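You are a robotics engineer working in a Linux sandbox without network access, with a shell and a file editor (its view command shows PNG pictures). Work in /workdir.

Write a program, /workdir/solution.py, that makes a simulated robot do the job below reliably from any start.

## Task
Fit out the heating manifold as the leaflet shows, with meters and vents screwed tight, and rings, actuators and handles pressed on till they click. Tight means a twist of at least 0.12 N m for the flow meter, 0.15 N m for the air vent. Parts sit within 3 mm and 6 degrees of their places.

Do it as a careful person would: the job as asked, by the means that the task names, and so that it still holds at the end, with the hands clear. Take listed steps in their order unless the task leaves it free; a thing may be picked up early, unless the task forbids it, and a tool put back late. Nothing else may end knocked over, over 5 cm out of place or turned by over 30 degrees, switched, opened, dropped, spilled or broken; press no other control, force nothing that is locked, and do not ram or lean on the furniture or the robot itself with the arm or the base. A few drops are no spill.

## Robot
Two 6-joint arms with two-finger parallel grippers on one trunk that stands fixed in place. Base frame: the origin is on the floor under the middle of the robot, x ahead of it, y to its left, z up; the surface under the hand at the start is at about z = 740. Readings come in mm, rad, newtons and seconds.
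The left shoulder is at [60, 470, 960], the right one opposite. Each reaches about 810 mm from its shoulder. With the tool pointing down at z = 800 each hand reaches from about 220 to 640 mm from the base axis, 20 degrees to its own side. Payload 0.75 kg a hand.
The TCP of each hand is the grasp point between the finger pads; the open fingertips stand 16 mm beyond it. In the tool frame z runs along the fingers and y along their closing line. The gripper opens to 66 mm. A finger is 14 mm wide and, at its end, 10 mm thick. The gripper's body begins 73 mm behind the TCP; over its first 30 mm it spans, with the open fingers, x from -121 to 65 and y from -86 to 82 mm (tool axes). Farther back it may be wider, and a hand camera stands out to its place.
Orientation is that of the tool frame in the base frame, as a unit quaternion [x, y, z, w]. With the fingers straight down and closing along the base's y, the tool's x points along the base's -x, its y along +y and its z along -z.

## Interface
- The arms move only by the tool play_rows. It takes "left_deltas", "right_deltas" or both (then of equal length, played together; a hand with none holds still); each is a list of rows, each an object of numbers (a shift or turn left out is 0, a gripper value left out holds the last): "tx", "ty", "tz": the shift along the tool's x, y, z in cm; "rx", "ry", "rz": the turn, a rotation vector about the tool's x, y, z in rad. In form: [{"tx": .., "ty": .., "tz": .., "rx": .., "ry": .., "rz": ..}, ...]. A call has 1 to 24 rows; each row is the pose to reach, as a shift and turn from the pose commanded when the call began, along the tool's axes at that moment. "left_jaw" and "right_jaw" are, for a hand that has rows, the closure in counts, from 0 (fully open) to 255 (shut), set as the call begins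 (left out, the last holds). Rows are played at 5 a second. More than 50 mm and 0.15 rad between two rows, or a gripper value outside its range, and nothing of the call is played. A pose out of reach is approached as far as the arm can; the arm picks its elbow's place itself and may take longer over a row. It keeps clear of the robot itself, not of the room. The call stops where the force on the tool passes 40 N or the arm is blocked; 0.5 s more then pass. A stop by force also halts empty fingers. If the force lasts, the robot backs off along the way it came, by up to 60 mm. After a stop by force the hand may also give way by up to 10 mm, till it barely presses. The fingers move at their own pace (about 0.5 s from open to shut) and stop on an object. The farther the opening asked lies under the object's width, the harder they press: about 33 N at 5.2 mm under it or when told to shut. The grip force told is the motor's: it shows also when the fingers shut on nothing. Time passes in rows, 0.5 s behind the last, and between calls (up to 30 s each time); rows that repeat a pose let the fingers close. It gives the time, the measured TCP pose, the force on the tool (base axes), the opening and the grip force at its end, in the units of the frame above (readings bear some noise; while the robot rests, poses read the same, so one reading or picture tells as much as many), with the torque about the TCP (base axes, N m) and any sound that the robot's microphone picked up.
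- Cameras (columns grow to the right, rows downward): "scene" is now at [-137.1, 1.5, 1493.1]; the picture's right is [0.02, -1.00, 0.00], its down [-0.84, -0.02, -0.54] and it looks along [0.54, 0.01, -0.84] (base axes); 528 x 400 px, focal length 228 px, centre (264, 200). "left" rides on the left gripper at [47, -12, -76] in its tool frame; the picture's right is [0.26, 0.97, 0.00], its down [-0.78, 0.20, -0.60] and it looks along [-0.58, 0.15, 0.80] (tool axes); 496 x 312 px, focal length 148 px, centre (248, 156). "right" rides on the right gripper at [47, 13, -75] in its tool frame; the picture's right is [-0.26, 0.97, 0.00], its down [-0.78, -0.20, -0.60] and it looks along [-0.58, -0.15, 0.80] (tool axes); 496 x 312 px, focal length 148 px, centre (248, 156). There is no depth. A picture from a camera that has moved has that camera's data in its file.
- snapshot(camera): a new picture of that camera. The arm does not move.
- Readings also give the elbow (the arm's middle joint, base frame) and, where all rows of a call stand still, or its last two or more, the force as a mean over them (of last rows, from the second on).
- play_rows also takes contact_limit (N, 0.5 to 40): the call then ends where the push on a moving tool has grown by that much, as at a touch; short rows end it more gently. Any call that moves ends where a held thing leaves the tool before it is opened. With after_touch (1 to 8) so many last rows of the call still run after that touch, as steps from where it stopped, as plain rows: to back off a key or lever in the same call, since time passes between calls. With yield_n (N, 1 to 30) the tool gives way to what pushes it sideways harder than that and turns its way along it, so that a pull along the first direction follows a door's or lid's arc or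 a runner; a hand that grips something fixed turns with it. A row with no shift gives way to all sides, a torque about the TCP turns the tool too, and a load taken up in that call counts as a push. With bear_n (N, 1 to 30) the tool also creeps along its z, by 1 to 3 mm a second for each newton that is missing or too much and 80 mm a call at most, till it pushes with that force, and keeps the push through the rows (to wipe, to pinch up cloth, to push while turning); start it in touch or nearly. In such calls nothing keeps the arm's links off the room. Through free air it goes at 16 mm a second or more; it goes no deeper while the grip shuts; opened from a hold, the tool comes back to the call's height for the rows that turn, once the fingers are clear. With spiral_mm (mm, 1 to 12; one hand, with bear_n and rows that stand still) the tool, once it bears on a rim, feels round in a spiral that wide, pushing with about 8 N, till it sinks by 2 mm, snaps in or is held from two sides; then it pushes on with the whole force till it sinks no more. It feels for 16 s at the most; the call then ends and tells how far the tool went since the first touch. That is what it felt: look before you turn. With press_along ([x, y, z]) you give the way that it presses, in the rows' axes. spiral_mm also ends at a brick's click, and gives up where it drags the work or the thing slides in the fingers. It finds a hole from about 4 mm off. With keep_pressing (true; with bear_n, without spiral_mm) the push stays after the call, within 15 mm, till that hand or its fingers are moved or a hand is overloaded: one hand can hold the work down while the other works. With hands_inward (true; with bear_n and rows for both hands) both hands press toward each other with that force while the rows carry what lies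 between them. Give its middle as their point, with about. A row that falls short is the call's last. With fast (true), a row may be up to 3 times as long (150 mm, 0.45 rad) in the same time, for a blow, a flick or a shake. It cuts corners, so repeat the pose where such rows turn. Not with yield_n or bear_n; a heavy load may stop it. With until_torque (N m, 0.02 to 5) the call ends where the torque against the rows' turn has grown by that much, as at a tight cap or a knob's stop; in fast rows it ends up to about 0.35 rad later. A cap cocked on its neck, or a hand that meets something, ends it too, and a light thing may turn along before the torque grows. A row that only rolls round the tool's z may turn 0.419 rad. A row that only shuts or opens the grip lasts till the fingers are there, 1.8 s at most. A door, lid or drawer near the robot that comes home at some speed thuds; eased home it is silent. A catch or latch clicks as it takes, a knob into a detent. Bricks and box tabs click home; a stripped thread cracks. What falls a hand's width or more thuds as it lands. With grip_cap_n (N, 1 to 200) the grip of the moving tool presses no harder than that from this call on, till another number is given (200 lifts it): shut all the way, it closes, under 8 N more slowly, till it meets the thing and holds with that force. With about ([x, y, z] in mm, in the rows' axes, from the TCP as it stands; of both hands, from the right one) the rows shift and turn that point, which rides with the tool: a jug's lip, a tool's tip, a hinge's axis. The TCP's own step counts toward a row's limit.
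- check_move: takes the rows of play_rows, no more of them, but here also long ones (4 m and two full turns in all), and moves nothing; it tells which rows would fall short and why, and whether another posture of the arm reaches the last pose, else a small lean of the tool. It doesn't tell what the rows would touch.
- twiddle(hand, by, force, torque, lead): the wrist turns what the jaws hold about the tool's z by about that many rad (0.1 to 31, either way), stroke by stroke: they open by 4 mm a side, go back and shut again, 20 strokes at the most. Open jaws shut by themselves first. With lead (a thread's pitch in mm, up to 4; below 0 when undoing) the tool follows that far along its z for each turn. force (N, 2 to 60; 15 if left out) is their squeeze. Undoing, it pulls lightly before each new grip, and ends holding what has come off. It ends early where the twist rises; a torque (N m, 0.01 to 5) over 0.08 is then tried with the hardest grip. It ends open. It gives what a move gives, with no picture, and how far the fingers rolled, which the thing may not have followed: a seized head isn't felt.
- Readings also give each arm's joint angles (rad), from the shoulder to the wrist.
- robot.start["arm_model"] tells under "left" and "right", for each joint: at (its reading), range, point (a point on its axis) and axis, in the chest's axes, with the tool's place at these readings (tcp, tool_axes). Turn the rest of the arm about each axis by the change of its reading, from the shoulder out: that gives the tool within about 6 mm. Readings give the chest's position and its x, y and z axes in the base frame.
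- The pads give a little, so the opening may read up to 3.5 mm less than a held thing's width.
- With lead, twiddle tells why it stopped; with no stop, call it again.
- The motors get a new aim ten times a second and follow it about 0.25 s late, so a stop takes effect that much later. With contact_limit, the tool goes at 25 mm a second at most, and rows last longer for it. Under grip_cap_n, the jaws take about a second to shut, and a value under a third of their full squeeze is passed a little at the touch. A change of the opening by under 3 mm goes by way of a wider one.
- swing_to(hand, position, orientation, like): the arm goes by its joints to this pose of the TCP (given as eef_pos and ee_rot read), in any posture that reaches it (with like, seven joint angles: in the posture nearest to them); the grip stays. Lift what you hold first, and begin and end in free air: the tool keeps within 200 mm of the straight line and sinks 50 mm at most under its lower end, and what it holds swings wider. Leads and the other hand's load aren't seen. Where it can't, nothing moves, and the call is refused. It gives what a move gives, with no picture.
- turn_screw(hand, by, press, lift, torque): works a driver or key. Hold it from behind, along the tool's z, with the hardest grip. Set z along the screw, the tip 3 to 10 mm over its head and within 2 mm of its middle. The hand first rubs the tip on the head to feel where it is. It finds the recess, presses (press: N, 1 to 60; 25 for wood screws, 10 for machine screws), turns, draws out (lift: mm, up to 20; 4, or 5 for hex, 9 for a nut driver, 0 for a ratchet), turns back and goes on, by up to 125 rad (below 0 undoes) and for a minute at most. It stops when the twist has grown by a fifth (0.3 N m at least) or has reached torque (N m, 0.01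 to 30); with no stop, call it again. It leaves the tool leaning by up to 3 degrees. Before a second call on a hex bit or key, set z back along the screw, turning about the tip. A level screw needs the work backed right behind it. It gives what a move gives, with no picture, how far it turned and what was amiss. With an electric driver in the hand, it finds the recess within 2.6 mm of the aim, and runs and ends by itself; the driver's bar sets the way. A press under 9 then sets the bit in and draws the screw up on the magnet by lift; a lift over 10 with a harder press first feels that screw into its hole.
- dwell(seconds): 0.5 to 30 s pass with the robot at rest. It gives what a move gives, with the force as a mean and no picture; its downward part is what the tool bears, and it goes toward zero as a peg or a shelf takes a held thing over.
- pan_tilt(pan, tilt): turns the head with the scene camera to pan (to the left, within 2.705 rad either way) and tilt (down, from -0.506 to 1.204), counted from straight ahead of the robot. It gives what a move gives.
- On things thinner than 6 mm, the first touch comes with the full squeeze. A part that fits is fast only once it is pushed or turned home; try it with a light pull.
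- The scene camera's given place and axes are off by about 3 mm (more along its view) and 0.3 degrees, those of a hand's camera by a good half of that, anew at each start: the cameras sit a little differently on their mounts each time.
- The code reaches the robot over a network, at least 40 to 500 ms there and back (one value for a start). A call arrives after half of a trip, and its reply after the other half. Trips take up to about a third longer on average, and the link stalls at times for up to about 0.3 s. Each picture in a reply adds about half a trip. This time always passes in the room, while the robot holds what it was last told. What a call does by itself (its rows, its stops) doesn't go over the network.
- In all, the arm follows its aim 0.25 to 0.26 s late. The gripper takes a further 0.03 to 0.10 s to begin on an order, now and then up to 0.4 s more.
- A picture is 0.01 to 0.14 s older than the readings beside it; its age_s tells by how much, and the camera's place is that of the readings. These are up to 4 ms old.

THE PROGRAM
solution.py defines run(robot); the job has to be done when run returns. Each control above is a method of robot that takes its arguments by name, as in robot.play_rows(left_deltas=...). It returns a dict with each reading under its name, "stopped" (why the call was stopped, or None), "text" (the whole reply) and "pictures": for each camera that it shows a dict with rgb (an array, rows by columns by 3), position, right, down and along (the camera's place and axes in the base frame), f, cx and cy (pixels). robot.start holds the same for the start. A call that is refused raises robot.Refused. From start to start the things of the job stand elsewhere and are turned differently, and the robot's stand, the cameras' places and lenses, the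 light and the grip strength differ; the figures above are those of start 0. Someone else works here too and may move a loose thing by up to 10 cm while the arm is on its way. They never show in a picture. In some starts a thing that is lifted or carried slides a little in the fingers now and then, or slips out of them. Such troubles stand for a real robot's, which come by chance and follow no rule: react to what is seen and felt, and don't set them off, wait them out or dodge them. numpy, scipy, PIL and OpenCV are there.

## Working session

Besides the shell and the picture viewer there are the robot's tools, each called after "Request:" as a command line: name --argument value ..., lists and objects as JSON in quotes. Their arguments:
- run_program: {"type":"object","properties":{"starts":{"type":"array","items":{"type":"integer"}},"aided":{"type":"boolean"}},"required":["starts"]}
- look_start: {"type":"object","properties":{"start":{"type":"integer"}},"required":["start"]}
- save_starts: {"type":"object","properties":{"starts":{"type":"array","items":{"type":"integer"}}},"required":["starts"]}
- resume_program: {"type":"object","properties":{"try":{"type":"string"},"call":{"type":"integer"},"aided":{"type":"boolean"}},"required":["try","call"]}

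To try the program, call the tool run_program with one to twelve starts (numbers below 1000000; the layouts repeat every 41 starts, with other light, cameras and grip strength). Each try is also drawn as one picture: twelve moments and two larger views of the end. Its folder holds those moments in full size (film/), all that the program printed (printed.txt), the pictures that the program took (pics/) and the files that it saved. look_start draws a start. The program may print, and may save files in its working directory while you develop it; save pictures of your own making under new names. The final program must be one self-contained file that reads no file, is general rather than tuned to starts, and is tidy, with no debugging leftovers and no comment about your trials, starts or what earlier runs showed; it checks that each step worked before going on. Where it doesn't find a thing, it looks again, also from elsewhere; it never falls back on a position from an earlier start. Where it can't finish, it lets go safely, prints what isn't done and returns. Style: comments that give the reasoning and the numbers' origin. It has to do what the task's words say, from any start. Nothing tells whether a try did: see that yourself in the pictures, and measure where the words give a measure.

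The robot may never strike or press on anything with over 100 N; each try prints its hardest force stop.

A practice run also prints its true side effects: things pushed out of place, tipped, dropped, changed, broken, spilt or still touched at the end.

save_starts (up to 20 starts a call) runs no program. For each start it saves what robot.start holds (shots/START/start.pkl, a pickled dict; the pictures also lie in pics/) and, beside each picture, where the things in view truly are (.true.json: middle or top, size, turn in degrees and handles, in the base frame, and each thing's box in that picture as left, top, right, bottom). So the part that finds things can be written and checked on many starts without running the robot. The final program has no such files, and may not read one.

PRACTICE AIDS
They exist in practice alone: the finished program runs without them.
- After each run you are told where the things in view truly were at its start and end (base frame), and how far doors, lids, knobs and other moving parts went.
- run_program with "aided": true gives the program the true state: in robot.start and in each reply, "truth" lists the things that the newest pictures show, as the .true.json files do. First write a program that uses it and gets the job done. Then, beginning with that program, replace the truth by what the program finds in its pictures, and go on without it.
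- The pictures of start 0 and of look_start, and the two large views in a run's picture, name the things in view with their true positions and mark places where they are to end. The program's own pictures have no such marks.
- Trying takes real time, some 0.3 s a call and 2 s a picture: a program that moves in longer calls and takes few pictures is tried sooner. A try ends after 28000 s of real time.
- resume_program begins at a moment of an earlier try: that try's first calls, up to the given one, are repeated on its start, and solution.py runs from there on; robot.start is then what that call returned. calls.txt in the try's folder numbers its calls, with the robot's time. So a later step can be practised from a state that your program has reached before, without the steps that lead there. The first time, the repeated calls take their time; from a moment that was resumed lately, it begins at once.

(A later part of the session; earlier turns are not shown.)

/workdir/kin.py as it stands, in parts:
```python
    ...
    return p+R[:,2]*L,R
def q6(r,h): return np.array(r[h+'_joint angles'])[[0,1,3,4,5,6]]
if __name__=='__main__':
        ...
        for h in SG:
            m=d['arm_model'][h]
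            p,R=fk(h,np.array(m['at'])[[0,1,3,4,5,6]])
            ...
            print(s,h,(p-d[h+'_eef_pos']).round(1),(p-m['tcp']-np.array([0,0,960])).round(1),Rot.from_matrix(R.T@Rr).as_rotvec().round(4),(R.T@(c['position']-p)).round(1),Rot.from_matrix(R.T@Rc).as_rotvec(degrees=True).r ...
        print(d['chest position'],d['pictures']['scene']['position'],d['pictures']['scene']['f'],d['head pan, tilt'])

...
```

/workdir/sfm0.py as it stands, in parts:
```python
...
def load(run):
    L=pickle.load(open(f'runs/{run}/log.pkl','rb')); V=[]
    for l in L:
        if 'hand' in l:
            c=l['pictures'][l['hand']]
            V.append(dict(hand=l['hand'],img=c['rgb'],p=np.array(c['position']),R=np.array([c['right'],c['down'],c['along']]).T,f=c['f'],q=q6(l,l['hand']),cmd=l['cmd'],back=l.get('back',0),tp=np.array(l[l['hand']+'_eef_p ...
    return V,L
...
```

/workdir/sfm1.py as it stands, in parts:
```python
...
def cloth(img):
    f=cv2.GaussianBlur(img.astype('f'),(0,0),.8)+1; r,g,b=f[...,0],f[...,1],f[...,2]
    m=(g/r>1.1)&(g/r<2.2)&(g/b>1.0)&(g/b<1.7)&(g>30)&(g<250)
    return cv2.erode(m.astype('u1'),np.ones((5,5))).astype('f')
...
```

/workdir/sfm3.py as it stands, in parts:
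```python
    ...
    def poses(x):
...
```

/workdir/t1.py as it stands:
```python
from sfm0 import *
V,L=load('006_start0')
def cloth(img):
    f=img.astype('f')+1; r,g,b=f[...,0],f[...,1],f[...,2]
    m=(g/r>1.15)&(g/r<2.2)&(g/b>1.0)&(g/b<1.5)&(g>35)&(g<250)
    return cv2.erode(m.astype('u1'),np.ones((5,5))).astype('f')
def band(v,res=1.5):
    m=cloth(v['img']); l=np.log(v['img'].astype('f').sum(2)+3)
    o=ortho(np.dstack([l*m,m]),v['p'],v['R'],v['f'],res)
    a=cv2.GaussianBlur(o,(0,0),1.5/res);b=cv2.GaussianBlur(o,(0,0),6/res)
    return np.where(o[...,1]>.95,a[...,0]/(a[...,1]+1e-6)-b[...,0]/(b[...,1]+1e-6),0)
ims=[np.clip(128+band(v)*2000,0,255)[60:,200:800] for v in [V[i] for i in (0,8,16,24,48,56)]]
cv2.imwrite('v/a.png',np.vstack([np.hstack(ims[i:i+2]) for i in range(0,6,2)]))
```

```bash
mkdir -p /workdir/src /workdir/old; cd /workdir; cat > src/a_base.py <<'E'
import base64
import zlib

import cv2
import numpy as np
from scipy.optimize import least_squares
from scipy.spatial.transform import Rotation

# Lengths are in mm, angles in rad, forces in N, all in the base frame.
TABLE_Z = 740.0
EX, EY, EZ = np.eye(3)
DEG = np.pi / 180


class Trouble(Exception):
    """A step did not work out; whoever catches this looks again and tries anew."""


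def note(*words):
    """Reports progress."""
    print(*words)


# ---------------------------------------------------------------- geometry

def unit(v):
    v = np.asarray(v, float)
    return v / np.maximum(np.linalg.norm(v, axis=-1, keepdims=True), 1e-12)


def norm(v):
    return np.linalg.norm(v, axis=-1)


def turn(rotvec):
    """Rotation matrices from rotation vectors."""
    return Rotation.from_rotvec(rotvec).as_matrix()


def rotvec(matrix):
    return Rotation.from_matrix(matrix).as_rotvec()


def angle(a, b):
    """The angle between two directions."""
    return np.arctan2(norm(np.cross(a, b)), np.sum(np.multiply(a, b), -1))


def swing(a, b):
    """The least rotation that takes direction a to direction b."""
    axis = np.cross(a, b)
    return turn(unit(axis if norm(axis) > 1e-9 else square_to(a)) * angle(a, b))


def square_to(a):
    """Some direction at right angles to a."""
    return unit(np.cross(a, EX if abs(a[0]) < 0.7 else EY))


def heading(azimuth):
    return np.stack([np.cos(azimuth), np.sin(azimuth), np.zeros_like(azimuth)], -1)


def pose(position=0.0, rotation=np.eye(3)):
    """4 x 4 poses from positions and rotation matrices; either may be a stack."""
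    position, rotation = np.asarray(position, float), np.asarray(rotation)
    t = np.zeros(np.broadcast_shapes(position.shape[:-1], rotation.shape[:-2]) + (4, 4))
    t[..., :3, :3], t[..., :3, 3], t[..., 3, 3] = rotation, position, 1
    return t


def inverse(t):
    back = np.swapaxes(t[..., :3, :3], -1, -2)
    return pose(-(back @ t[..., :3, 3:])[..., 0], back)


def apply(t, points):
    return np.asarray(points) @ np.swapaxes(t[..., :3, :3], -1, -2) + t[..., None, :3, 3]


def shifted(t, shift):
    return pose(t[..., :3, 3] + shift, t[..., :3, :3])


def tool_pose(position, along, closing):
    """The pose of a tool whose fingers point along one direction and close along the other."""
    z, y = np.broadcast_arrays(unit(along), closing)
    x = unit(np.cross(y, z))
    return pose(position, np.stack([x, np.cross(z, x), z], -1))


def pointing_down(position, yaw=0.0, lean=(0.0, 0.0)):
    """Fingers down, the hand's camera looking toward yaw; lean tips the fingers toward x and y."""
    t = tool_pose(position, -EZ, heading(yaw + np.pi / 2))
    return pose(position, turn([lean[1], -lean[0], 0]) @ t[:3, :3])


def between(a, b, fractions):
    """Poses on the straight way from pose a to pose b."""
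    s = np.asarray(fractions, float)[:, None]
    return pose(a[:3, 3] + s * (b[:3, 3] - a[:3, 3]),
                a[:3, :3] @ turn(s * rotvec(a[:3, :3].T @ b[:3, :3])))


def apart(a, b):
    """Distance and angle between poses."""
    trace = np.sum(a[..., :3, :3] * b[..., :3, :3], (-1, -2))
    return norm(a[..., :3, 3] - b[..., :3, 3]), np.arccos(np.clip((trace - 1) / 2, -1, 1))
E
cat > src/b_arm.py <<'E'
from a_base import *  # DEV

# ---------------------------------------------------------------- the arms

# Link lengths, read off robot.start["arm_model"].
UPPER_ARM = np.array([60.0, 0.0, 300.0])
FOREARM = 300.0
WRIST_TO_TCP = 199.7
MOVING_JOINTS = [0, 1, 3, 4, 5, 6]     # the third of the seven readings is always 0
JOINT_LOW = np.array([-2.9, -1.7, 0.30, -2.9, -1.75, -2.95])
JOINT_HIGH = np.array([2.9, 1.19, 3.0, 2.9, 2.15, 2.95])

# Measured with free moves all over the table: a joint ends SAG rad per N m of gravity torque past
# its command, and STICTION rad short of it in the direction in which it last moved.
SAG = np.array([0.0, 3.2, 2.5, 15.0, 12.0, 0.0]) * 1e-3
STICTION = np.array([3.3, 12.0, 8.0, 3.0, 2.0, 6.0]) * 1e-3

FULL_OPENING = 66.0

# Spread of an arm's unknowns from start to start: joint zeros (rad), tilt of its foot (rad),
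# shift of its foot (mm), shift (mm) and turn (rad) of its camera on the mount.
CALIBRATION_SPREAD = np.array([0.02] * 3 + [0.035] * 3 + [0.01] * 2 + [1.5] * 3 + [1.5] * 3 + [0.004] * 3)


def spin(axis, angles):
    """Rotation matrices about the y axis (1) or the z axis (2)."""
    c, s = np.cos(angles), np.sin(angles)
    i, j = (2, 0) if axis == 1 else (0, 1)
    r = np.zeros(np.shape(angles) + (3, 3))
    r[..., axis, axis], r[..., i, i], r[..., j, j], r[..., j, i], r[..., i, j] = 1, c, c, s, -s
    return r


class Kinematics:
    """One arm's geometry: as the robot reckons it ("nominal") and as it truly is."""

    def __init__(self, side, shoulder):
        self.sign = 1.0 if side == "right" else -1.0     # the left arm's roll joints are mirrored
        self.shoulder = np.asarray(shoulder, float)
        self.calibrate(np.zeros(len(CALIBRATION_SPREAD)))

    def calibrate(self, unknowns):
        self.unknowns = unknowns
        self.zeros = unknowns[:6]
        tilt = turn([*unknowns[6:8], 0])
        self.foot = pose(self.shoulder + unknowns[8:11] - tilt @ self.shoulder, tilt)
        self.camera_shift, self.camera_turn = unknowns[11:14], turn(unknowns[14:17])

    def links(self, q):
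        """Nominal elbow, wrist and tool pose."""
        q = np.asarray(q)
        upper = spin(2, self.sign * q[..., 0]) @ spin(1, q[..., 1])
        elbow = self.shoulder + upper @ UPPER_ARM
        fore = upper @ spin(1, q[..., 2])
        wrist = elbow + FOREARM * fore[..., 2]
        tool = fore @ spin(2, self.sign * q[..., 3]) @ spin(1, q[..., 4]) @ spin(2, self.sign * q[..., 5])
        return elbow, wrist, pose(wrist + WRIST_TO_TCP * tool[..., 2], tool)

    def nominal(self, q):
        return self.links(q)[2]

    def nominal_joints(self, t):
        """Joint angles (elbow up, wrist bent down) for nominal poses; NaN out of reach."""
        w = t[..., :3, 3] - WRIST_TO_TCP * t[..., :3, 2] - self.shoulder
        upper, crook = norm(UPPER_ARM), np.arctan2(UPPER_ARM[0], UPPER_ARM[2])
        cosine = (np.sum(w * w, -1) - upper ** 2 - FOREARM ** 2) / (2 * upper * FOREARM)
        bend = np.arccos(np.where(np.abs(cosine) <= 1, cosine, np.nan))
        waist = np.arctan2(w[..., 1], w[..., 0])
        shoulder = (np.arctan2(norm(w[..., :2]), w[..., 2]) - crook
                    - np.arctan2(FOREARM * np.sin(bend), upper + FOREARM * np.cos(bend)))
        m = np.swapaxes(spin(2, waist) @ spin(1, shoulder + bend + crook), -1, -2) @ t[..., :3, :3]
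        return np.stack([self.sign * waist, shoulder, bend + crook,
                         self.sign * np.arctan2(m[..., 1, 2], m[..., 0, 2]),
                         np.arccos(np.clip(m[..., 2, 2], -1, 1)),
                         self.sign * np.arctan2(m[..., 2, 1], -m[..., 2, 0])], -1)

    def true(self, q):
        """Where the tool truly is at these readings."""
        return self.foot @ self.nominal(q + self.zeros)

    def joints(self, t):
        """The readings at which the tool truly has these poses."""
        return self.nominal_joints(inverse(self.foot) @ t) - self.zeros

    def reaches(self, t):
        """Whether poses lie in the joints' ranges, away from the wrist's straight (singular) posture."""
        q = self.joints(t)
        return np.all((q >= JOINT_LOW) & (q <= JOINT_HIGH), -1) & (q[..., 4] > 0.25)

    def camera(self, q, on_tool):
        """True camera poses, from the readings and the camera's given pose in the tool frame."""
        return self.true(q) @ pose(on_tool[..., :3, 3] + self.camera_shift, self.camera_turn @ on_tool[..., :3, :3])

    def sag(self, q):
        """How far gravity pulls the joints past their commands (link masses of about 0.8, 0.5, 0.9 kg)."""
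        elbow, wrist, tool = self.links(q)
        hand = wrist + 80 * tool[..., :3, 2]
        upper, fore = self.shoulder + 0.7 * (elbow - self.shoulder), elbow + 0.43 * (wrist - elbow)
        pitch = heading(self.sign * np.asarray(q)[..., 0] + np.pi / 2)
        roll = unit(wrist - elbow)

        def torque(axis, pivot, *masses):
            return sum(np.sum(np.cross(at - pivot, -9.81e-3 * kg * EZ) * axis, -1) for kg, at in masses)

        shoulder = torque(pitch, self.shoulder, (0.8, upper), (0.5, fore), (0.9, hand))
        return SAG * np.stack([0 * shoulder, shoulder, torque(pitch, elbow, (0.5, fore), (0.9, hand)),
                               torque(self.sign * roll, wrist, (0.9, hand)),
                               torque(unit(np.cross(roll, tool[..., :3, 2])), wrist, (0.9, hand)), 0 * shoulder], -1)


class View:
    """A hand camera's picture with the readings that place it."""

    def __init__(self, arm, picture):
        self.arm, self.q, self.opening = arm, arm.q.copy(), arm.opening
        self.rgb = np.asarray(picture["rgb"])
        self.f = picture["f"]
        self.centre = np.array([picture["cx"], picture["cy"]]) - 0.5     # pixel centres lie at whole numbers
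        axes = Rotation.from_matrix(np.array([picture["right"], picture["down"], picture["along"]]).T).as_matrix()
        self.on_tool = inverse(arm.nominal(self.q)) @ pose(picture["position"], axes)
        self.place()

    def place(self):
        self.camera = self.arm.camera(self.q, self.on_tool)
        self.tool = self.arm.true(self.q)
        self.eye = self.camera[:3, 3]

    def project(self, points):
        """Pixels and depths of points."""
        local = (np.asarray(points) - self.eye) @ self.camera[:3, :3]
        depth = local[..., 2]
        return local[..., :2] / np.maximum(depth, 1e-3)[..., None] * self.f + self.centre, depth

    def rays(self, pixels):
        xy = (np.asarray(pixels) - self.centre) / self.f
        return unit(np.concatenate([xy, np.ones_like(xy[..., :1])], -1) @ self.camera[:3, :3].T)


class Arm(Kinematics):
    """Moves one arm to true poses, making up for its sag and friction."""

    def __init__(self, robot, side):
        chest = np.array(robot.start["chest position"]).round()
        super().__init__(side, chest + robot.start["arm_model"][side]["point"][1])
        self.robot, self.side = robot, side
        self.jaw = 0
        self.read(robot.start)
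        self.forget_command()

    def read(self, reply):
        self.reply = reply
        self.opening = reply[self.side + "_width"]
        self.squeeze = reply[self.side + "_finger_force"]
        self.force = np.array(reply[self.side + "_ft_force"])
        self.moment = np.array(reply[self.side + "_moment"])
        self.q = np.array(reply[self.side + "_joint angles"])[MOVING_JOINTS]
        return reply

    @property
    def tool(self):
        return self.true(self.q)

    def forget_command(self):
        """After a stop the command is unknown; take the one that would hold the arm where it is."""
        self.command = self.q - self.sag(self.q)
        self.command_known = False

    def look(self):
        return View(self, self.robot.snapshot(camera=self.side)["pictures"][self.side])

    def swing(self, q):
        """Goes by the joints, in free air. This is the only absolute order, so it also fixes the command."""
        command = q - self.sag(q) + STICTION * np.tanh((q - self.q) / 0.01)
        t = self.nominal(command)
        self.read(self.robot.swing_to(hand=self.side, position=t[:3, 3].tolist(),
                                      orientation=Rotation.from_matrix(t[:3, :3]).as_quat().tolist(),
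                                      like=np.insert(command, 2, 0).tolist()))
        self.command, self.command_known = command, True
        if self.reply["stopped"]:
            self.forget_command()
            raise Trouble("a swing was stopped: %s" % self.reply["stopped"])

    def rows(self, commands, **options):
        """Plays joint commands as one call."""
        steps = inverse(self.nominal(self.command)) @ self.nominal(commands)
        rows = [dict(zip(("tx", "ty", "tz", "rx", "ry", "rz"), (*(t[:3, 3] / 10).tolist(), *rotvec(t[:3, :3]).tolist())))
                for t in steps]
        self.read(self.robot.play_rows(**{self.side + "_deltas": rows, self.side + "_jaw": self.jaw}, **options))
        self.command = commands[-1]
        if self.reply["stopped"] or "bear_n" in options:
            self.forget_command()
        return self.reply

    def follow(self, path, **options):
        """Takes the joints through a path of readings; returns why it was stopped, or None."""
        path = np.asarray(path)
        lead = STICTION * np.tanh(np.diff(np.vstack([self.q, path]), axis=0) / 0.001)
        commands = path - self.sag(path) + lead
        # 20 rows of 0.13 rad keep a call's whole turn under half a turn.
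        for first in range(0, len(commands), 20):
            if self.rows(commands[first:first + 20], **options)["stopped"]:
                return self.reply["stopped"]
        return None

    def line(self, goal, step=25.0):
        """Joint readings on the straight way to a pose, at most step mm and 0.1 rad apart."""
        distance, rotation = apart(self.tool, goal)
        count = max(1, int(np.ceil(max(distance / step, rotation / 0.1))))
        return self.joints(between(self.tool, goal, np.arange(1, count + 1) / count))

    def move(self, goal, step=25.0, **options):
        path = self.line(goal, step)
        if np.isnan(path).any():
            raise Trouble("a pose is out of reach")
        return self.follow(path, **options)

    def stay(self, count=1, **options):
        return self.rows(np.tile(self.command, (count, 1)), **options)

    def grip(self, opening, **options):
        self.jaw = int(round(np.clip(255 * (1 - opening / FULL_OPENING), 0, 255)))
        self.stay(**options)
E
cat > src/c_calib.py <<'E'
from b_arm import *  # DEV

# ---------------------------------------------------------------- calibration on the table's cloth
#
# The readings are off by some mm and degrees, anew at each start. The cloth is flat and mottled, so
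# two pictures of the same spot tell how far their cameras are off against each other. Some thousand
# such pairs fix each arm's joint zeros, foot and camera mount.

PLAN_CORNER = np.array([880.0, 700.0])     # far left corner of the plan view
PLAN_SHAPE = (440, 940)
PLAN_STEP = 1.5                            # mm a pixel
PATCH = 14                                 # half a patch's side, in plan pixels


def cloth_mask(rgb):
    """Pixels of the cloth, which stays green under any of the room's colour casts."""
    r, g, b = cv2.split(cv2.GaussianBlur(rgb.astype(np.float32), (0, 0), 0.8) + 1)
    green = (g > 1.08 * r) & (g < 2.4 * r) & (g > 0.95 * b) & (g < 1.8 * b) & (g > 30) & (g < 250)
    return cv2.erode(green.astype(np.uint8), np.ones((5, 5))).astype(np.float32)


def plan_points(cells):
    """Table points at (row, column) cells of the plan view."""
    xy = PLAN_CORNER - PLAN_STEP * np.asarray(cells)
    return np.concatenate([xy, np.full_like(xy[..., :1], TABLE_Z)], -1)


def cloth_plan(view):
    """The cloth's mottle as seen from straight above, and where the picture shows it."""
    points = plan_points(np.moveaxis(np.indices(PLAN_SHAPE), 0, -1))
    mask = cloth_mask(view.rgb)
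    light = np.log(view.rgb.sum(2, dtype=np.float32) + 3)
    plan = cv2.remap(np.dstack([light * mask, mask]), view.project(points)[0].astype(np.float32), None, cv2.INTER_CUBIC)
    # The mottle is 2 to 7 mm in size; shadows are coarser, the camera's grain is finer.
    fine, coarse = (cv2.GaussianBlur(plan, (0, 0), mm / PLAN_STEP) for mm in (2, 7))
    mottle = fine[..., 0] / np.maximum(fine[..., 1], 1e-3) - coarse[..., 0] / np.maximum(coarse[..., 1], 1e-3)
    seen = (plan[..., 1] > 0.95) & (norm(points[..., :2] - view.eye[:2]) < 1.6 * (view.eye[2] - TABLE_Z))
    return np.clip(mottle, -0.04, 0.04) * seen, cv2.blur(seen.astype(np.float32), (2 * PATCH + 1,) * 2)


def cloth_matches(views, search):
    """Rows of (view, other view, pixel, other pixel) that show the same spot of cloth."""
    plans = [cloth_plan(view) for view in views]
    reach, found = PATCH + search, []
    for i, (mottle, cover) in enumerate(plans):
        for r, c in np.argwhere(cover[reach:-reach:20, reach:-reach:20] > 0.8) * 20 + reach:
            patch = mottle[r - PATCH:r + PATCH + 1, c - PATCH:c + PATCH + 1]
            others = [j % len(views) for j in range(i + 1, i + len(views)) if plans[j % len(views)][1][r, c] > 0.6]
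            for j in others[::len(others) // 5 + 1]:
                score = cv2.matchTemplate(plans[j][0][r - reach:r + reach + 1, c - reach:c + reach + 1],
                                          patch, cv2.TM_CCORR_NORMED)
                _, best, _, (u, v) = cv2.minMaxLoc(score)
                if best > 0.55 and 0 < min(u, v) and max(u, v) < 2 * search:
                    cell = [r - search + v + peak_offset(score[v - 1:v + 2, u]),
                            c - search + u + peak_offset(score[v, u - 1:u + 2])]
                    found.append([i, j, *views[i].project(plan_points([r, c]))[0],
                                  *views[j].project(plan_points(cell))[0]])
    return np.array(found).reshape(-1, 6)


def peak_offset(three):
    """Where a parabola through three samples has its top."""
    return (three[2] - three[0]) / max(2 * (2 * three[1] - three[0] - three[2]), 1e-6)


def calibrate(arms, views):
    """Fits the arms' unknowns to the pictures; returns the number of agreeing pairs and their median miss."""
    size = len(CALIBRATION_SPREAD)
    q, on_tool = np.array([v.q for v in views]), np.array([v.on_tool for v in views])
    owner = np.array([arms.index(v.arm) for v in views])
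    x = np.concatenate([arm.unknowns / CALIBRATION_SPREAD for arm in arms])
    for search, scales in ((32, (8.0, 2.0)), (8, (1.0,)), (4, (0.7,))):
        matches = cloth_matches(views, search)
        if len(matches) < 200:
            return 0, np.inf
        matches = matches[::len(matches) // 4000 + 1]
        index = matches[:, :2].astype(int)
        xy = (matches[:, 2:].reshape(-1, 2, 2) - views[0].centre) / np.array([v.f for v in views])[index][..., None]
        rays = np.concatenate([xy, np.ones_like(xy[..., :1])], -1)[..., None]

        def misses(x):
            cameras = np.empty((len(views), 4, 4))
            for k, arm in enumerate(arms):
                arm.calibrate(x[k * size:(k + 1) * size] * CALIBRATION_SPREAD)
                cameras[owner == k] = arm.camera(q[owner == k], on_tool[owner == k])
            eye, ray = cameras[index, :3, 3], (cameras[index, :3, :3] @ rays)[..., 0]
            spot = eye[..., :2] + ray[..., :2] * (TABLE_Z - eye[..., 2:]) / ray[..., 2:]
            return spot[:, 0] - spot[:, 1]

        for scale in np.repeat(scales, 3):
            # Reweighting sheds false matches. Pairs share their pictures' errors, so they count for
            # about a tenth of what their number would say.
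            weight = 0.3 / scale / np.sqrt(1 + (norm(misses(x)) / scale) ** 2)[:, None] ** 2
            x = least_squares(lambda x: np.concatenate([(misses(x) * weight).ravel(), x]), x, max_nfev=2).x
        miss = norm(misses(x))
        for view in views:
            view.place()
    return int(np.sum(miss < 2)), float(np.median(miss))
E
cat > t3.py <<'E'
import sys; sys.path.insert(0,'/workdir/src')
from c_calib import *
import pickle,time
np.set_printoptions(linewidth=220,suppress=True,precision=2)
class R: pass
def load(run,mode):
    L=pickle.load(open(f'runs/{run}/log.pkl','rb')); r=R(); r.start=L[0]
    arms=[Arm(r,'left'),Arm(r,'right')]; V=[]
    for l in L:
        if 'hand' in l and not l.get('back'):
            a=arms[l['hand']=='right']; a.read(l); v=View(a,l['pictures'][l['hand']]); V.append(v)
    if mode:
        for a in arms:
            m=np.array([v.on_tool for v in V if v.arm is a]); mean=pose(m[:,:3,3].mean(0),Rotation.from_matrix(m[:,:3,:3]).mean().as_matrix())
            print('on_tool sd',m[:,:3,3].std(0),apart(m,mean)[1].mean()*1000)
            for v in V:
                if v.arm is a: v.on_tool=mean; v.place()
    return arms,V
for run in ('006_start0','006_start10','006_start11'):
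    arms,V=load(run,1); t=time.time(); print('fk',calibrate(arms,V),time.time()-t)
    arms,V=load(run,0); t=time.time(); print(calibrate(arms,V),time.time()-t)
    ref=np.array([v.tool for v in V])
    for k in range(3):
        a2,V2=load(run,0); t=time.time(); print(' sub',calibrate(a2,V2[k::3]),time.time()-t,end=' ')
        for v in V2: v.place()
        T=np.array([v.tool for v in V2]); A=T[:,:3,3]; B=ref[:,:3,3]
        M=cv2.estimateAffinePartial2D(A[:,:2],B[:,:2],method=cv2.LMEDS)[0]; e=np.c_[A[:,:2]@M[:,:2].T+M[:,2],A[:,2]]-B
        print(e.std(0),e[:,2].mean(),np.degrees(apart(T,ref)[1]).mean())
E
python3 t3.py
```

```text
on_tool sd [0.43 0.41 0.36] 2.571617244136586
on_tool sd [0.95 1.03 0.55] 2.899301997255177
fk (2709, 1.341846030852121) 28.135616779327393
(3763, 0.4068008546744867) 27.79931116104126
 sub (2819, 0.39110507083627155) 8.71397089958191 [0.07 0.11 0.13] -0.13082036278282771 0.036505310147174744
 sub (3607, 0.35433157846998165) 8.103322982788086 [0.06 0.08 0.09] -0.08610609470159943 0.03409244048921005
 sub (2735, 0.3777250154640571) 8.432619094848633 [0.14 0.08 0.11] -0.08927119126063758 0.054682402419996695
on_tool sd [0.29 0.38 0.34] 2.7021043763118344
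on_tool sd [0.86 0.86 0.51] 2.966293721576405
fk (2738, 1.254614437549705) 28.01218295097351
(3500, 0.5405451031040143) 27.992908477783203
 sub (3782, 0.5573551489536728) 8.760192155838013 [0.07 0.13 0.17] -0.22685122221411005 0.07765212174739916
 sub (3358, 0.4116254670480629) 7.978500604629517 [0.05 0.08 0.1 ] 0.12259321728325973 0.05688660183682225
 sub (3693, 0.5226631600841126) 8.29055142402649 [0.11 0.12 0.37] 0.28857044930898723 0.08318294833217114
on_tool sd [0.43 0.54 0.38] 2.5185920096710395
on_tool sd [0.81 0.82 0.49] 2.398849932891203
fk (3081, 1.2310149296200803) 27.568061590194702
(3868, 0.41846384548228543) 27.232518196105957
 sub (3552, 0.425094838322568) 8.221701860427856 [0.05 0.09 0.06] 0.23918595587789696 0.03359287585140778
 sub (3262, 0.4338713245378433) 7.7721946239471436 [0.04 0.1  0.19] 0.0693029257105593 0.04175039582949355
 sub (3650, 0.3365847070426659) 8.328469514846802 [0.1  0.06 0.11] -0.0992668518261462 0.054542233672589535
```

```bash
cd /workdir; mv sfm*.py t1.py t2.py t3.py kin.py old/; python3 - <<'E'
import re
s=open('src/b_arm.py').read()
s=s.replace('''        self.arm, self.q, self.opening = arm, arm.q.copy(), arm.opening
''','''        self.arm, self.opening = arm, arm.opening
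''')
s=s.replace('''        axes = Rotation.from_matrix(np.array([picture["right"], picture["down"], picture["along"]]).T).as_matrix()
        self.on_tool = inverse(arm.nominal(self.q)) @ pose(picture["position"], axes)
        self.place()
''','''        self.q = arm.sharpen(arm.q, given_camera(picture) @ inverse(arm.mount))
        self.place()
''')
s=s.replace('''        self.camera = self.arm.camera(self.q, self.on_tool)
''','''        self.camera = self.arm.camera(self.q)
''')
s=s.replace('''class View:''','''def given_camera(picture):
    axes = np.array([picture["right"], picture["down"], picture["along"]]).T
    return pose(picture["position"], Rotation.from_matrix(axes).as_matrix())


def given_tool(reply, side):
    return pose(reply[side + "_eef_pos"], Rotation.from_quat(reply[side + "_ee_rot"]).as_matrix())


class View:''')
s=s.replace('''    def camera(self, q, on_tool):
        """True camera poses, from the readings and the camera's given pose in the tool frame."""
        return self.true(q) @ pose(on_tool[..., :3, 3] + self.camera_shift, self.camera_turn @ on_tool[..., :3, :3])
''','''    def camera(self, q):
        """Where the hand's camera truly is at these readings."""
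        return self.true(q) @ self.true_mount

    def sharpen(self, q, t):
        """Joint readings are coarse (1.5 mrad); the nominal pose t read with them refines them."""
        change = (self.nominal_joints(t) - self.nominal_joints(self.nominal(q)) + np.pi) % (2 * np.pi) - np.pi
        return q + change if np.all(np.abs(change) < 0.1) else q
''')
s=s.replace('''        self.camera_shift, self.camera_turn = unknowns[11:14], turn(unknowns[14:17])
''','''        self.true_mount = pose(self.mount[:3, 3] + unknowns[11:14], turn(unknowns[14:17]) @ self.mount[:3, :3])
''')
s=s.replace('''    def __init__(self, side, shoulder):''','''    def __init__(self, side, shoulder, mount):''').replace('''        self.shoulder = np.asarray(shoulder, float)
''','''        self.shoulder = np.asarray(shoulder, float)
        self.mount = mount                               # the camera's given pose in the tool frame
''')
s=s.replace('''        super().__init__(side, chest + robot.start["arm_model"][side]["point"][1])
''','''        super().__init__(side, chest + robot.start["arm_model"][side]["point"][1],
                         inverse(given_tool(robot.start, side)) @ given_camera(robot.start["pictures"][side]))
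''')
s=s.replace('''        self.q = np.array(reply[self.side + "_joint angles"])[MOVING_JOINTS]
''','''        self.q = self.sharpen(np.array(reply[self.side + "_joint angles"])[MOVING_JOINTS], given_tool(reply, self.side))
''')
open('src/b_arm.py','w').write(s)
s=open('src/c_calib.py').read()
s=s.replace("q, on_tool = np.array([v.q for v in views]), np.array([v.on_tool for v in views])","q = np.array([v.q for v in views])").replace("arm.camera(q[owner == k], on_tool[owner == k])","arm.camera(q[owner == k])")
open('src/c_calib.py','w').write(s)
E
cat > dev.py <<'E'
import sys; sys.path.insert(0,'/workdir/src')
import pickle,time,os
from c_calib import *
np.set_printoptions(linewidth=220,suppress=True,precision=2)
def log(*a):
    with open('log.txt','a') as f: print(*a,file=f)
class Rec:
    """logs calls"""
    def __init__(s,robot): s._r=robot; s.start=robot.start; s.Refused=robot.Refused; s.n=0; s.truth=robot.start.get('truth'); s.last=robot.start
    def __getattr__(s,k):
        f=getattr(s._r,k)
        def g(**kw):
            r=f(**kw); s.n+=1
            if 'truth' in r: s.truth=r['truth']
            if 'clock' in r: s.last=r
            return r
        return g
def park(arm):
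    arm.swing(arm.joints(pointing_down([330,-500*arm.sign,1060])))
def survey_poses(arm,n,seed=0,z=(940,1000)):
    rng=np.random.default_rng(seed); out=[]
    while len(out)<n:
        p=np.array([rng.uniform(300,600),rng.uniform(-450,100) if arm.sign>0 else rng.uniform(-50,400),rng.uniform(*z)])
        az=np.arctan2(p[1]-arm.shoulder[1],p[0]-60); t=rng.uniform(0,.45); a=rng.uniform(0,2*np.pi)
        T=pointing_down(p,az+rng.uniform(-2.3,2.3),(t*np.cos(a),t*np.sin(a)))
        if arm.reaches(T): out.append(T)
    q=arm.joints(np.array(out)); return q[np.argsort(q[:,5])]
def startup(robot,n=16,dwell=True):
    arms=[Arm(robot,'left'),Arm(robot,'right')]; V=[]
    park(arms[1])
    for a in arms:
        for q in survey_poses(a,n):
            a.swing(q)
            if dwell: a.read(robot.dwell(seconds=0.5))
            V.append(a.look())
        park(a)
    t=time.time(); log('calib',calibrate(arms,V),time.time()-t,[a.unknowns/CALIBRATION_SPREAD for a in arms])
    return arms,V
def vdict(v,**k): return dict(rgb=v.rgb,camera=v.camera,tool=v.tool,f=v.f,side=v.arm.side,opening=v.opening,q=v.q,**k)
class PV(View):
    def __init__(s,d): s.__dict__.update(d); s.eye=s.camera[:3,3]; s.centre=np.array([247.5,155.5])
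def save_cal(arms,name='cal.pkl'): pickle.dump([(a.shoulder,a.mount,a.unknowns) for a in arms],open(name,'wb'))
def load_cal(robot,name):
    arms=[]
    for side,(sh,m,u) in zip(('left','right'),pickle.load(open(name,'rb'))):
        a=Arm.__new__(Arm); Kinematics.__init__(a,side,sh,m); a.calibrate(u); a.robot,a.side,a.jaw=robot,side,0; a.read(robot.start); a.forget_command(); arms.append(a)
    return arms
E
cat > solution.py <<'E'
import sys; sys.path.insert(0,'/workdir')
from dev import *
def run(robot):
    t0=time.time(); robot=Rec(robot); truth=list(robot.truth)
    robot.pan_tilt(pan=2.5,tilt=0.0); robot.snapshot(camera='scene')
    arms,V=startup(robot); L,R=arms; save_cal(arms); log('t',time.time()-t0,robot.n)
    out=[vdict(v,tag='survey') for v in V]
    def shot(a,T,tag):
        if not a.reaches(T): return False
        if apart(a.tool,T)[0]>60 or apart(a.tool,T)[1]>.7:
            up=shifted(a.tool,EZ*max(0,960-a.tool[2,3]))
            if a.reaches(up): a.move(up)
            up=shifted(T,EZ*max(0,960-T[2,3]))
            if not a.reaches(up): return False
            a.swing(a.joints(up))
        a.move(T); a.read(robot.dwell(seconds=.5)); v=a.look(); out.append(vdict(v,tag=tag,truth=robot.truth))
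        log(tag,apart(v.tool,T)[1]*1000,v.tool[:3,3]-T[:3,3]); return True
    L.look()
    for x in (400,450,520,570):
        for y in (-200,-260,-330,-400,-470):
            for yaw in (0,2.0) if x in(400,520) else (-1.2,3.0):
                shot(R,pointing_down([x,y,900],yaw),'man')
    for x,y,z in ((355,-200,850),(350,-270,850),(350,-350,850),(350,-450,850)): shot(R,pointing_down([x,y,z],0,(.7,0)),'man')
    for x,y in ((350,-160),(423,-175),(541,-151),(385,-25),(309,-33),(325,45),(537,-48)):
        for yaw in (-.8,.8,2.4): shot(R,pointing_down([x,y,865],yaw,(.15,.15)),'part')
    R.move(shifted(R.tool,EZ*80)); park(R)
    log([t['name'] for t in robot.truth]); R.look()
    for x,y in ((345,200),(364,105),(438,90),(499,139),(403,259),(501,274),(296,119)):
        for yaw in (-2.4,-.8,.8): shot(L,pointing_down([x,y,865],yaw),'part')
    L.move(shifted(L.tool,EZ*80)); park(L)
    # the right gripper, seen by the left camera
    T=tool_pose([300,120,990],[.5,-.8,-.25],[.85,.53,0])
    r=robot.swing_to(hand='left',position=T[:3,3].tolist(),orientation=Rotation.from_matrix(T[:3,:3]).as_quat().tolist()); L.read(r)
    for k,yaw in enumerate(np.arange(-2,3.7,np.pi/8)):
        R.swing(R.joints(pointing_down([400,-50,900],yaw))); r=robot.dwell(seconds=.5); R.read(r); L.read(r)
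        out.append(vdict(L.look(),tag='grip',other=R.tool,yaw=yaw))
    for o in (50,40,30,20,10,0):
        R.grip(o); R.stay(); out.append(vdict(R.look(),tag='jaw')); log(o,R.opening)
    pickle.dump(out,open('views.pkl','wb')); log('t',time.time()-t0,robot.n,robot.last['clock'])
E
```

```text
(no output)
```

Request:
run_program --starts '[0]' --aided true

```text
start 0: the program ran to its end; ended at 768 s after 566 calls; force stops 0; side effects: none; picture: runs/007_start0/film.png
truly, at the start (base frame, mm): valve insert middle [364.0, 105.0, 769.0], turned 51.0 degrees; valve insert middle [621.0, 183.0, 755.0], turned -154.0 degrees; valve insert middle [571.0, 57.0, 769.0], turned -51.0 degrees; dial thermometer middle [499.0, 139.0, 771.0], turned 95.0 degrees; inlet cap middle [296.0, 119.0, 750.0], turned 94.0 degrees; dial thermometer middle [309.0, -33.0, 757.0], turned 104.0 degrees; inlet cap middle [423.0, -175.0, 750.0], turned 18.0 degrees; flow meter middle [359.0, 55.0, 790.0], turned 101.0 degrees; lock ring middle [403.0, 259.0, 746.0], turned -105.0 degrees; valve actuator middle [559.0, 140.0, 780.0], turned 136.0 degrees; flow meter middle [438.0, 90.0, 790.0], turned 116.0 degrees; lock ring middle [336.0, 255.0, 746.0], turned -111.0 degrees; valve actuator middle [501.0, 274.0, 766.0], turned 127.0 degrees; flow meter middle [537.0, -48.0, 790.0], turned -70.0 degrees; lock ring middle [541.0, -151.0, 746.0], turned 156.0 degrees; valve actuator middle [643.0, 130.0, 766.0], turned -13.0 degrees
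truly, at the end (base frame, mm): valve insert middle [364.0, 105.0, 769.0], turned 51.0 degrees; valve insert middle [621.0, 183.0, 755.0], turned -154.0 degrees; valve insert middle [571.0, 57.0, 769.0], turned -51.0 degrees; inlet cap middle [296.0, 119.0, 750.0], turned 94.0 degrees; inlet cap middle [423.0, -175.0, 750.0], turned 18.0 degrees; flow meter middle [359.0, 55.0, 790.0], turned 101.0 degrees; lock ring middle [403.0, 259.0, 746.0], turned -105.0 degrees; valve actuator middle [559.0, 140.0, 780.0], turned 136.0 degrees; flow meter middle [438.0, 90.0, 790.0], turned 116.0 degrees; lock ring middle [336.0, 255.0, 746.0], turned -111.0 degrees; flow meter middle [537.0, -48.0, 790.0], turned -70.0 degrees; lock ring middle [541.0, -151.0, 746.0], turned 156.0 degrees; valve actuator middle [643.0, 130.0, 766.0], turned -13.0 degrees; air vent middle [329.0, 197.0, 787.0], turned -59.0 degrees; red wing handle middle [320.0, 44.0, 764.0], turned 86.0 degrees; air vent middle [344.0, -161.0, 773.0], turned 117.0 degrees
truly, parts that move: brown site box right front ear turns from 90 (shut) to 0 (open) degrees: -0 at the start, -0 to -0 on the way, -0 at the end; brown site box right inner wall turns from 90 (shut) to 0 (open) degrees: 0 at the start, 0 to 0 on the way, 0 at the end; brown site box right wall top turns from 90 (shut) to 0 (open) degrees: 0 at the start, 0 to 0 on the way, 0 at the end; brown site box right outer wall turns from 90 (shut) to 0 (open) degrees: 0 at the start, 0 to 0 on the way, 0 at the end; brown site box front wall turns from 90 (shut) to 0 (open) degrees: 0 at the start, 0 to 0 on the way, 0 at the end; brown site box back wall turns from 90 (shut) to 0 (open) degrees: -0 at the start, -0 to -0 on the way, -0 at the end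; brown site box right lid wing turns from 90 (shut) to 0 (open) degrees: 0 at the start, 0 to 0 on the way, 0 at the end; brown site box right back ear turns from 90 (shut) to 0 (open) degrees: 0 at the start, 0 to 0 on the way, 0 at the end
```

```bash
cd /workdir; head -c 900 runs/007_start0/log.txt; echo; tail -9 runs/007_start0/log.txt; cat > t4.py <<'E'
from dev import *
V=[PV(d) for d in pickle.load(open('runs/007_start0/views.pkl','rb'))]
seen={}
for v in V:
    for t in getattr(v,'truth',[]): seen[(t['name'],tuple(t['centre']))]=t
for t in seen.values():
    if t['name'] not in('valve insert','dial thermometer','inlet cap','flow meter','lock ring','valve actuator'): print({k:v for k,v in t.items() if k!='box'})
from collections import Counter; print(Counter(v.tag for v in V))
E
python3 t4.py; grep -E "^(man|part)" runs/007_start0/log.txt | tr -d '[]' | awk '{for(i=2;i<=5;i++){s[i]+=$i;q[i]+=$i*$i};n++}END{for(i=2;i<=5;i++)print s[i]/n, sqrt(q[i]/n)}'
```

```text
calib (3640, 0.376852563884454) 8.347278118133545 [array([-1.01, -0.28, -0.34,  0.94,  1.11,  0.36, -0.34,  0.96,  0.12,  0.45, -0.15, -0.01, -0.04,  0.58,  0.36, -0.34, -0.04]), array([ 0.55,  0.02, -0.09, -0.1 , -0.67, -0.76,  0.1 ,  0.05, -0.12, -0.45,  0.18, -0.32, -0.51, -0.09,  0.2 , -1.07, -0.03])]
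t 84.8617103099823 101
man 3.502980954779947 [-1.99 -0.66  0.36]
man 3.7840088670482457 [-2.66 -0.77 -0.57]
man 5.569013485011018 [-0.05  0.32 -1.37]
man 1.126776274833908 [-2.09 -0.67 -1.29]
man 2.580941379542988 [-1.7  -0.13 -1.91]
man 7.120869761079325 [-3.37 -0.67 -0.95]
man 2.4788868168082576 [-1.84 -0.2  -2.14]
man 3.179430029933215 [-1.94 -0.13 -1.72]
man 5.10424186212433 [-1.85 -0.27 -2.24]
man 5.0274661143092345 [-3.92 -0.21 -1.7 ]
man 2.6553620080102966 [-1.   -1.82  0.41]
man 4.519861122826357 [-1.09 -1.06  0.96]
man 5.143511449022697 [ 0.21 -1.13  0.2 ]
man 3.708287175385781
part 3.142756495747762 [-0.07  1.52 -0.07]
part 6.527997006803481 [0.01 0.96 0.55]
50 50.0
40 40.2
30 29.8
20 20.1
10 10.1
0 0.0
t 423.3657100200653 566 767.9
{'name': 'air vent', 'centre': [329.0, 197.0, 787.0], 'size': [31.0, 31.0, 67.0], 'yaw': -59.0, 'tilt': 0, 'foot_top_z': [754.0, 821.0]}
{'name': 'red wing handle', 'centre': [320.0, 44.0, 764.0], 'size': [52.0, 13.0, 21.0], 'yaw': 86.0, 'tilt': 0, 'foot_top_z': [754.0, 775.0]}
{'name': 'air vent', 'centre': [344.0, -161.0, 773.0], 'size': [31.0, 31.0, 67.0], 'yaw': 117.0, 'tilt': 0, 'foot_top_z': [740.0, 807.0]}
{'name': 'blue wing handle', 'centre': [386.0, -20.0, 764.0], 'size': [52.0, 13.0, 21.0], 'yaw': -48.0, 'tilt': 0, 'foot_top_z': [754.0, 775.0]}
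{'name': 'heating manifold', 'centre': [452.0, -360.0, 801.0], 'size': [324.0, 190.0, 122.0], 'yaw': -90.0, 'tilt': 0, 'foot_top_z': [740.0, 862.0]}
{'name': 'brown site box right front ear', 'centre': [322.0, 562.0, 741.0], 'handles': [[326.0, 543.0, 741.0]], 'moves': 'turns', 'axis': [-1.0, 0.0, 0.0], 'pivot': [320.0, 587.0, 741.0], 'now': -0.0, 'shut_open': [90.0, 0.0]}
{'name': 'brown site box right inner wall', 'centre': [404.0, 499.0, 741.0], 'handles': [[404.0, 480.0, 741.0]], 'moves': 'turns', 'axis': [-1.0, 0.0, 0.0], 'pivot': [404.0, 526.0, 741.0], 'now': 0.0, 'shut_open': [90.0, 0.0]}
{'name': 'brown site box right wall top', 'centre': [404.0, 528.0, 741.0], 'moves': 'turns', 'axis': [-1.0, 0.0, 0.0], 'pivot': [404.0, 530.0, 741.0], 'now': 0.0, 'shut_open': [90.0, 0.0]}
{'name': 'brown site box right outer wall', 'centre': [404.0, 557.0, 741.0], 'moves': 'turns', 'axis': [-1.0, 0.0, 0.0], 'pivot': [404.0, 584.0, 741.0], 'now': 0.0, 'shut_open': [90.0, 0.0]}
{'name': 'manifold kit board', 'centre': [452.0, 45.0, 758.0], 'size': [340.0, 265.0, 37.0], 'yaw': -90.0, 'tilt': 0, 'foot_top_z': [740.0, 777.0]}
{'name': 'manifold leaflet', 'centre': [751.0, -205.0, 873.0], 'size': [420.0, 193.0, 265.0], 'yaw': -85.0, 'tilt': 0, 'foot_top_z': [740.0, 1005.0]}
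{'name': 'clip pack', 'centre': [412.0, 390.0, 749.0], 'size': [70.0, 45.0, 18.0], 'yaw': -86.0, 'tilt': 0, 'foot_top_z': [740.0, 758.0]}
{'name': 'olive pack', 'centre': [522.0, 390.0, 749.0], 'size': [60.0, 42.0, 18.0], 'yaw': -86.0, 'tilt': 0, 'foot_top_z': [740.0, 758.0]}
{'name': 'brown site box right back ear', 'centre': [485.0, 562.0, 741.0], 'handles': [[481.0, 543.0, 741.0]], 'moves': 'turns', 'axis': [-1.0, 0.0, 0.0], 'pivot': [487.0, 587.0, 741.0], 'now': 0.0, 'shut_open': [90.0, 0.0]}
{'name': 'brown site box right lid wing', 'centre': [571.0, 573.0, 741.0], 'handles': [[583.0, 555.0, 741.0]], 'moves': 'turns', 'axis': [-1.0, 0.0, 0.0], 'pivot': [568.0, 593.0, 741.0], 'now': 0.0, 'shut_open': [90.0, 0.0]}
Counter({'man': 39, 'part': 39, 'survey': 32, 'grip': 15, 'jaw': 6})
4.1273 4.52326
-0.967564 1.46394
-0.257179 0.992415
0.167692 1.29878
```

```bash
cd /workdir; cat > vis.py <<'E'
from dev import *
from PIL import Image, ImageDraw
def virtual(v,c,half=45,size=300,up=EZ):
    """a picture resampled about point c, upright, half mm to each side"""
    d=c-v.eye; r=norm(d); z=d/r; x=np.cross(z,up); x=unit(x) if norm(x)>.05 else unit(np.cross(z,EX)); y=np.cross(z,x)
    w=PV(dict(camera=pose(v.eye,np.array([x,y,z]).T),f=size/2/half*r)); w.centre=np.array([size/2-.5]*2)
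    uv=np.moveaxis(np.indices((size,size)),0,-1)[...,::-1]
    px,dep=v.project(v.eye+w.rays(uv)*100)
    w.rgb=cv2.remap(v.rgb,px.astype('f'),None,cv2.INTER_CUBIC); return w
def grid(ims,cols,out):
    h,w=ims[0].shape[:2]; ims=list(ims)+[np.zeros_like(ims[0])]*(-len(ims)%cols)
    Image.fromarray(np.vstack([np.hstack(ims[i:i+cols]) for i in range(0,len(ims),cols)])).save(out)
def visible(v,pts,margin=8):
    px,d=v.project(pts); px=px.round().astype(int)
    if (d<20).any() or (px<margin).any() or (px[:,0]>495-margin).any() or (px[:,1]>311-margin).any(): return False
    m=getattr(v,'dark',None)
    if m is None:
        m=cv2.morphologyEx((v.rgb.max(2)<50).astype('u1'),cv2.MORPH_OPEN,np.ones((11,11))); m=v.dark=cv2.dilate(m,np.ones((15,15)))
    return not m[px[:,1],px[:,0]].any()
def best_views(V,pts,n,side=0.5):
    c=pts.mean(0); W=[v for v in V if visible(v,pts)]
    sc=[norm(v.eye-c)*(v.project(c)[1]/norm(v.eye-c))**1.5*(1+side*abs(unit(v.eye-c)[2])*2) for v in W]
    return [W[i] for i in np.argsort(sc)[:n]]
E
cat > t5.py <<'E'
from vis import *
V=[PV(d) for d in pickle.load(open('runs/007_start0/views.pkl','rb'))]
P=[('meter',359,55,754,72),('insert',364,105,754,31),('thermo',309,-33,740,34),('vent',329,197,754,67),('act',501,274,740,52),('ring',403,259,740,13),('cap',296,119,740,20),('cap',423,-175,740,20),('hand',320,44,754,21),('hand',386,-20,754,21)]
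ims=[]
for n,x,y,z,h in P:
    pts=np.array([[x,y,z],[x,y,z+h]],float)
    W=best_views(V,pts,3,0.3)+best_views(V,pts,3,5)
    ims+=[virtual(v,pts.mean(0),max(30,h*.6),280).rgb for v in W]
grid(ims[:30],6,'v/a.png'); grid(ims[30:],6,'v/b.png')
E
python3 t5.py
```

```text
(no output)
```

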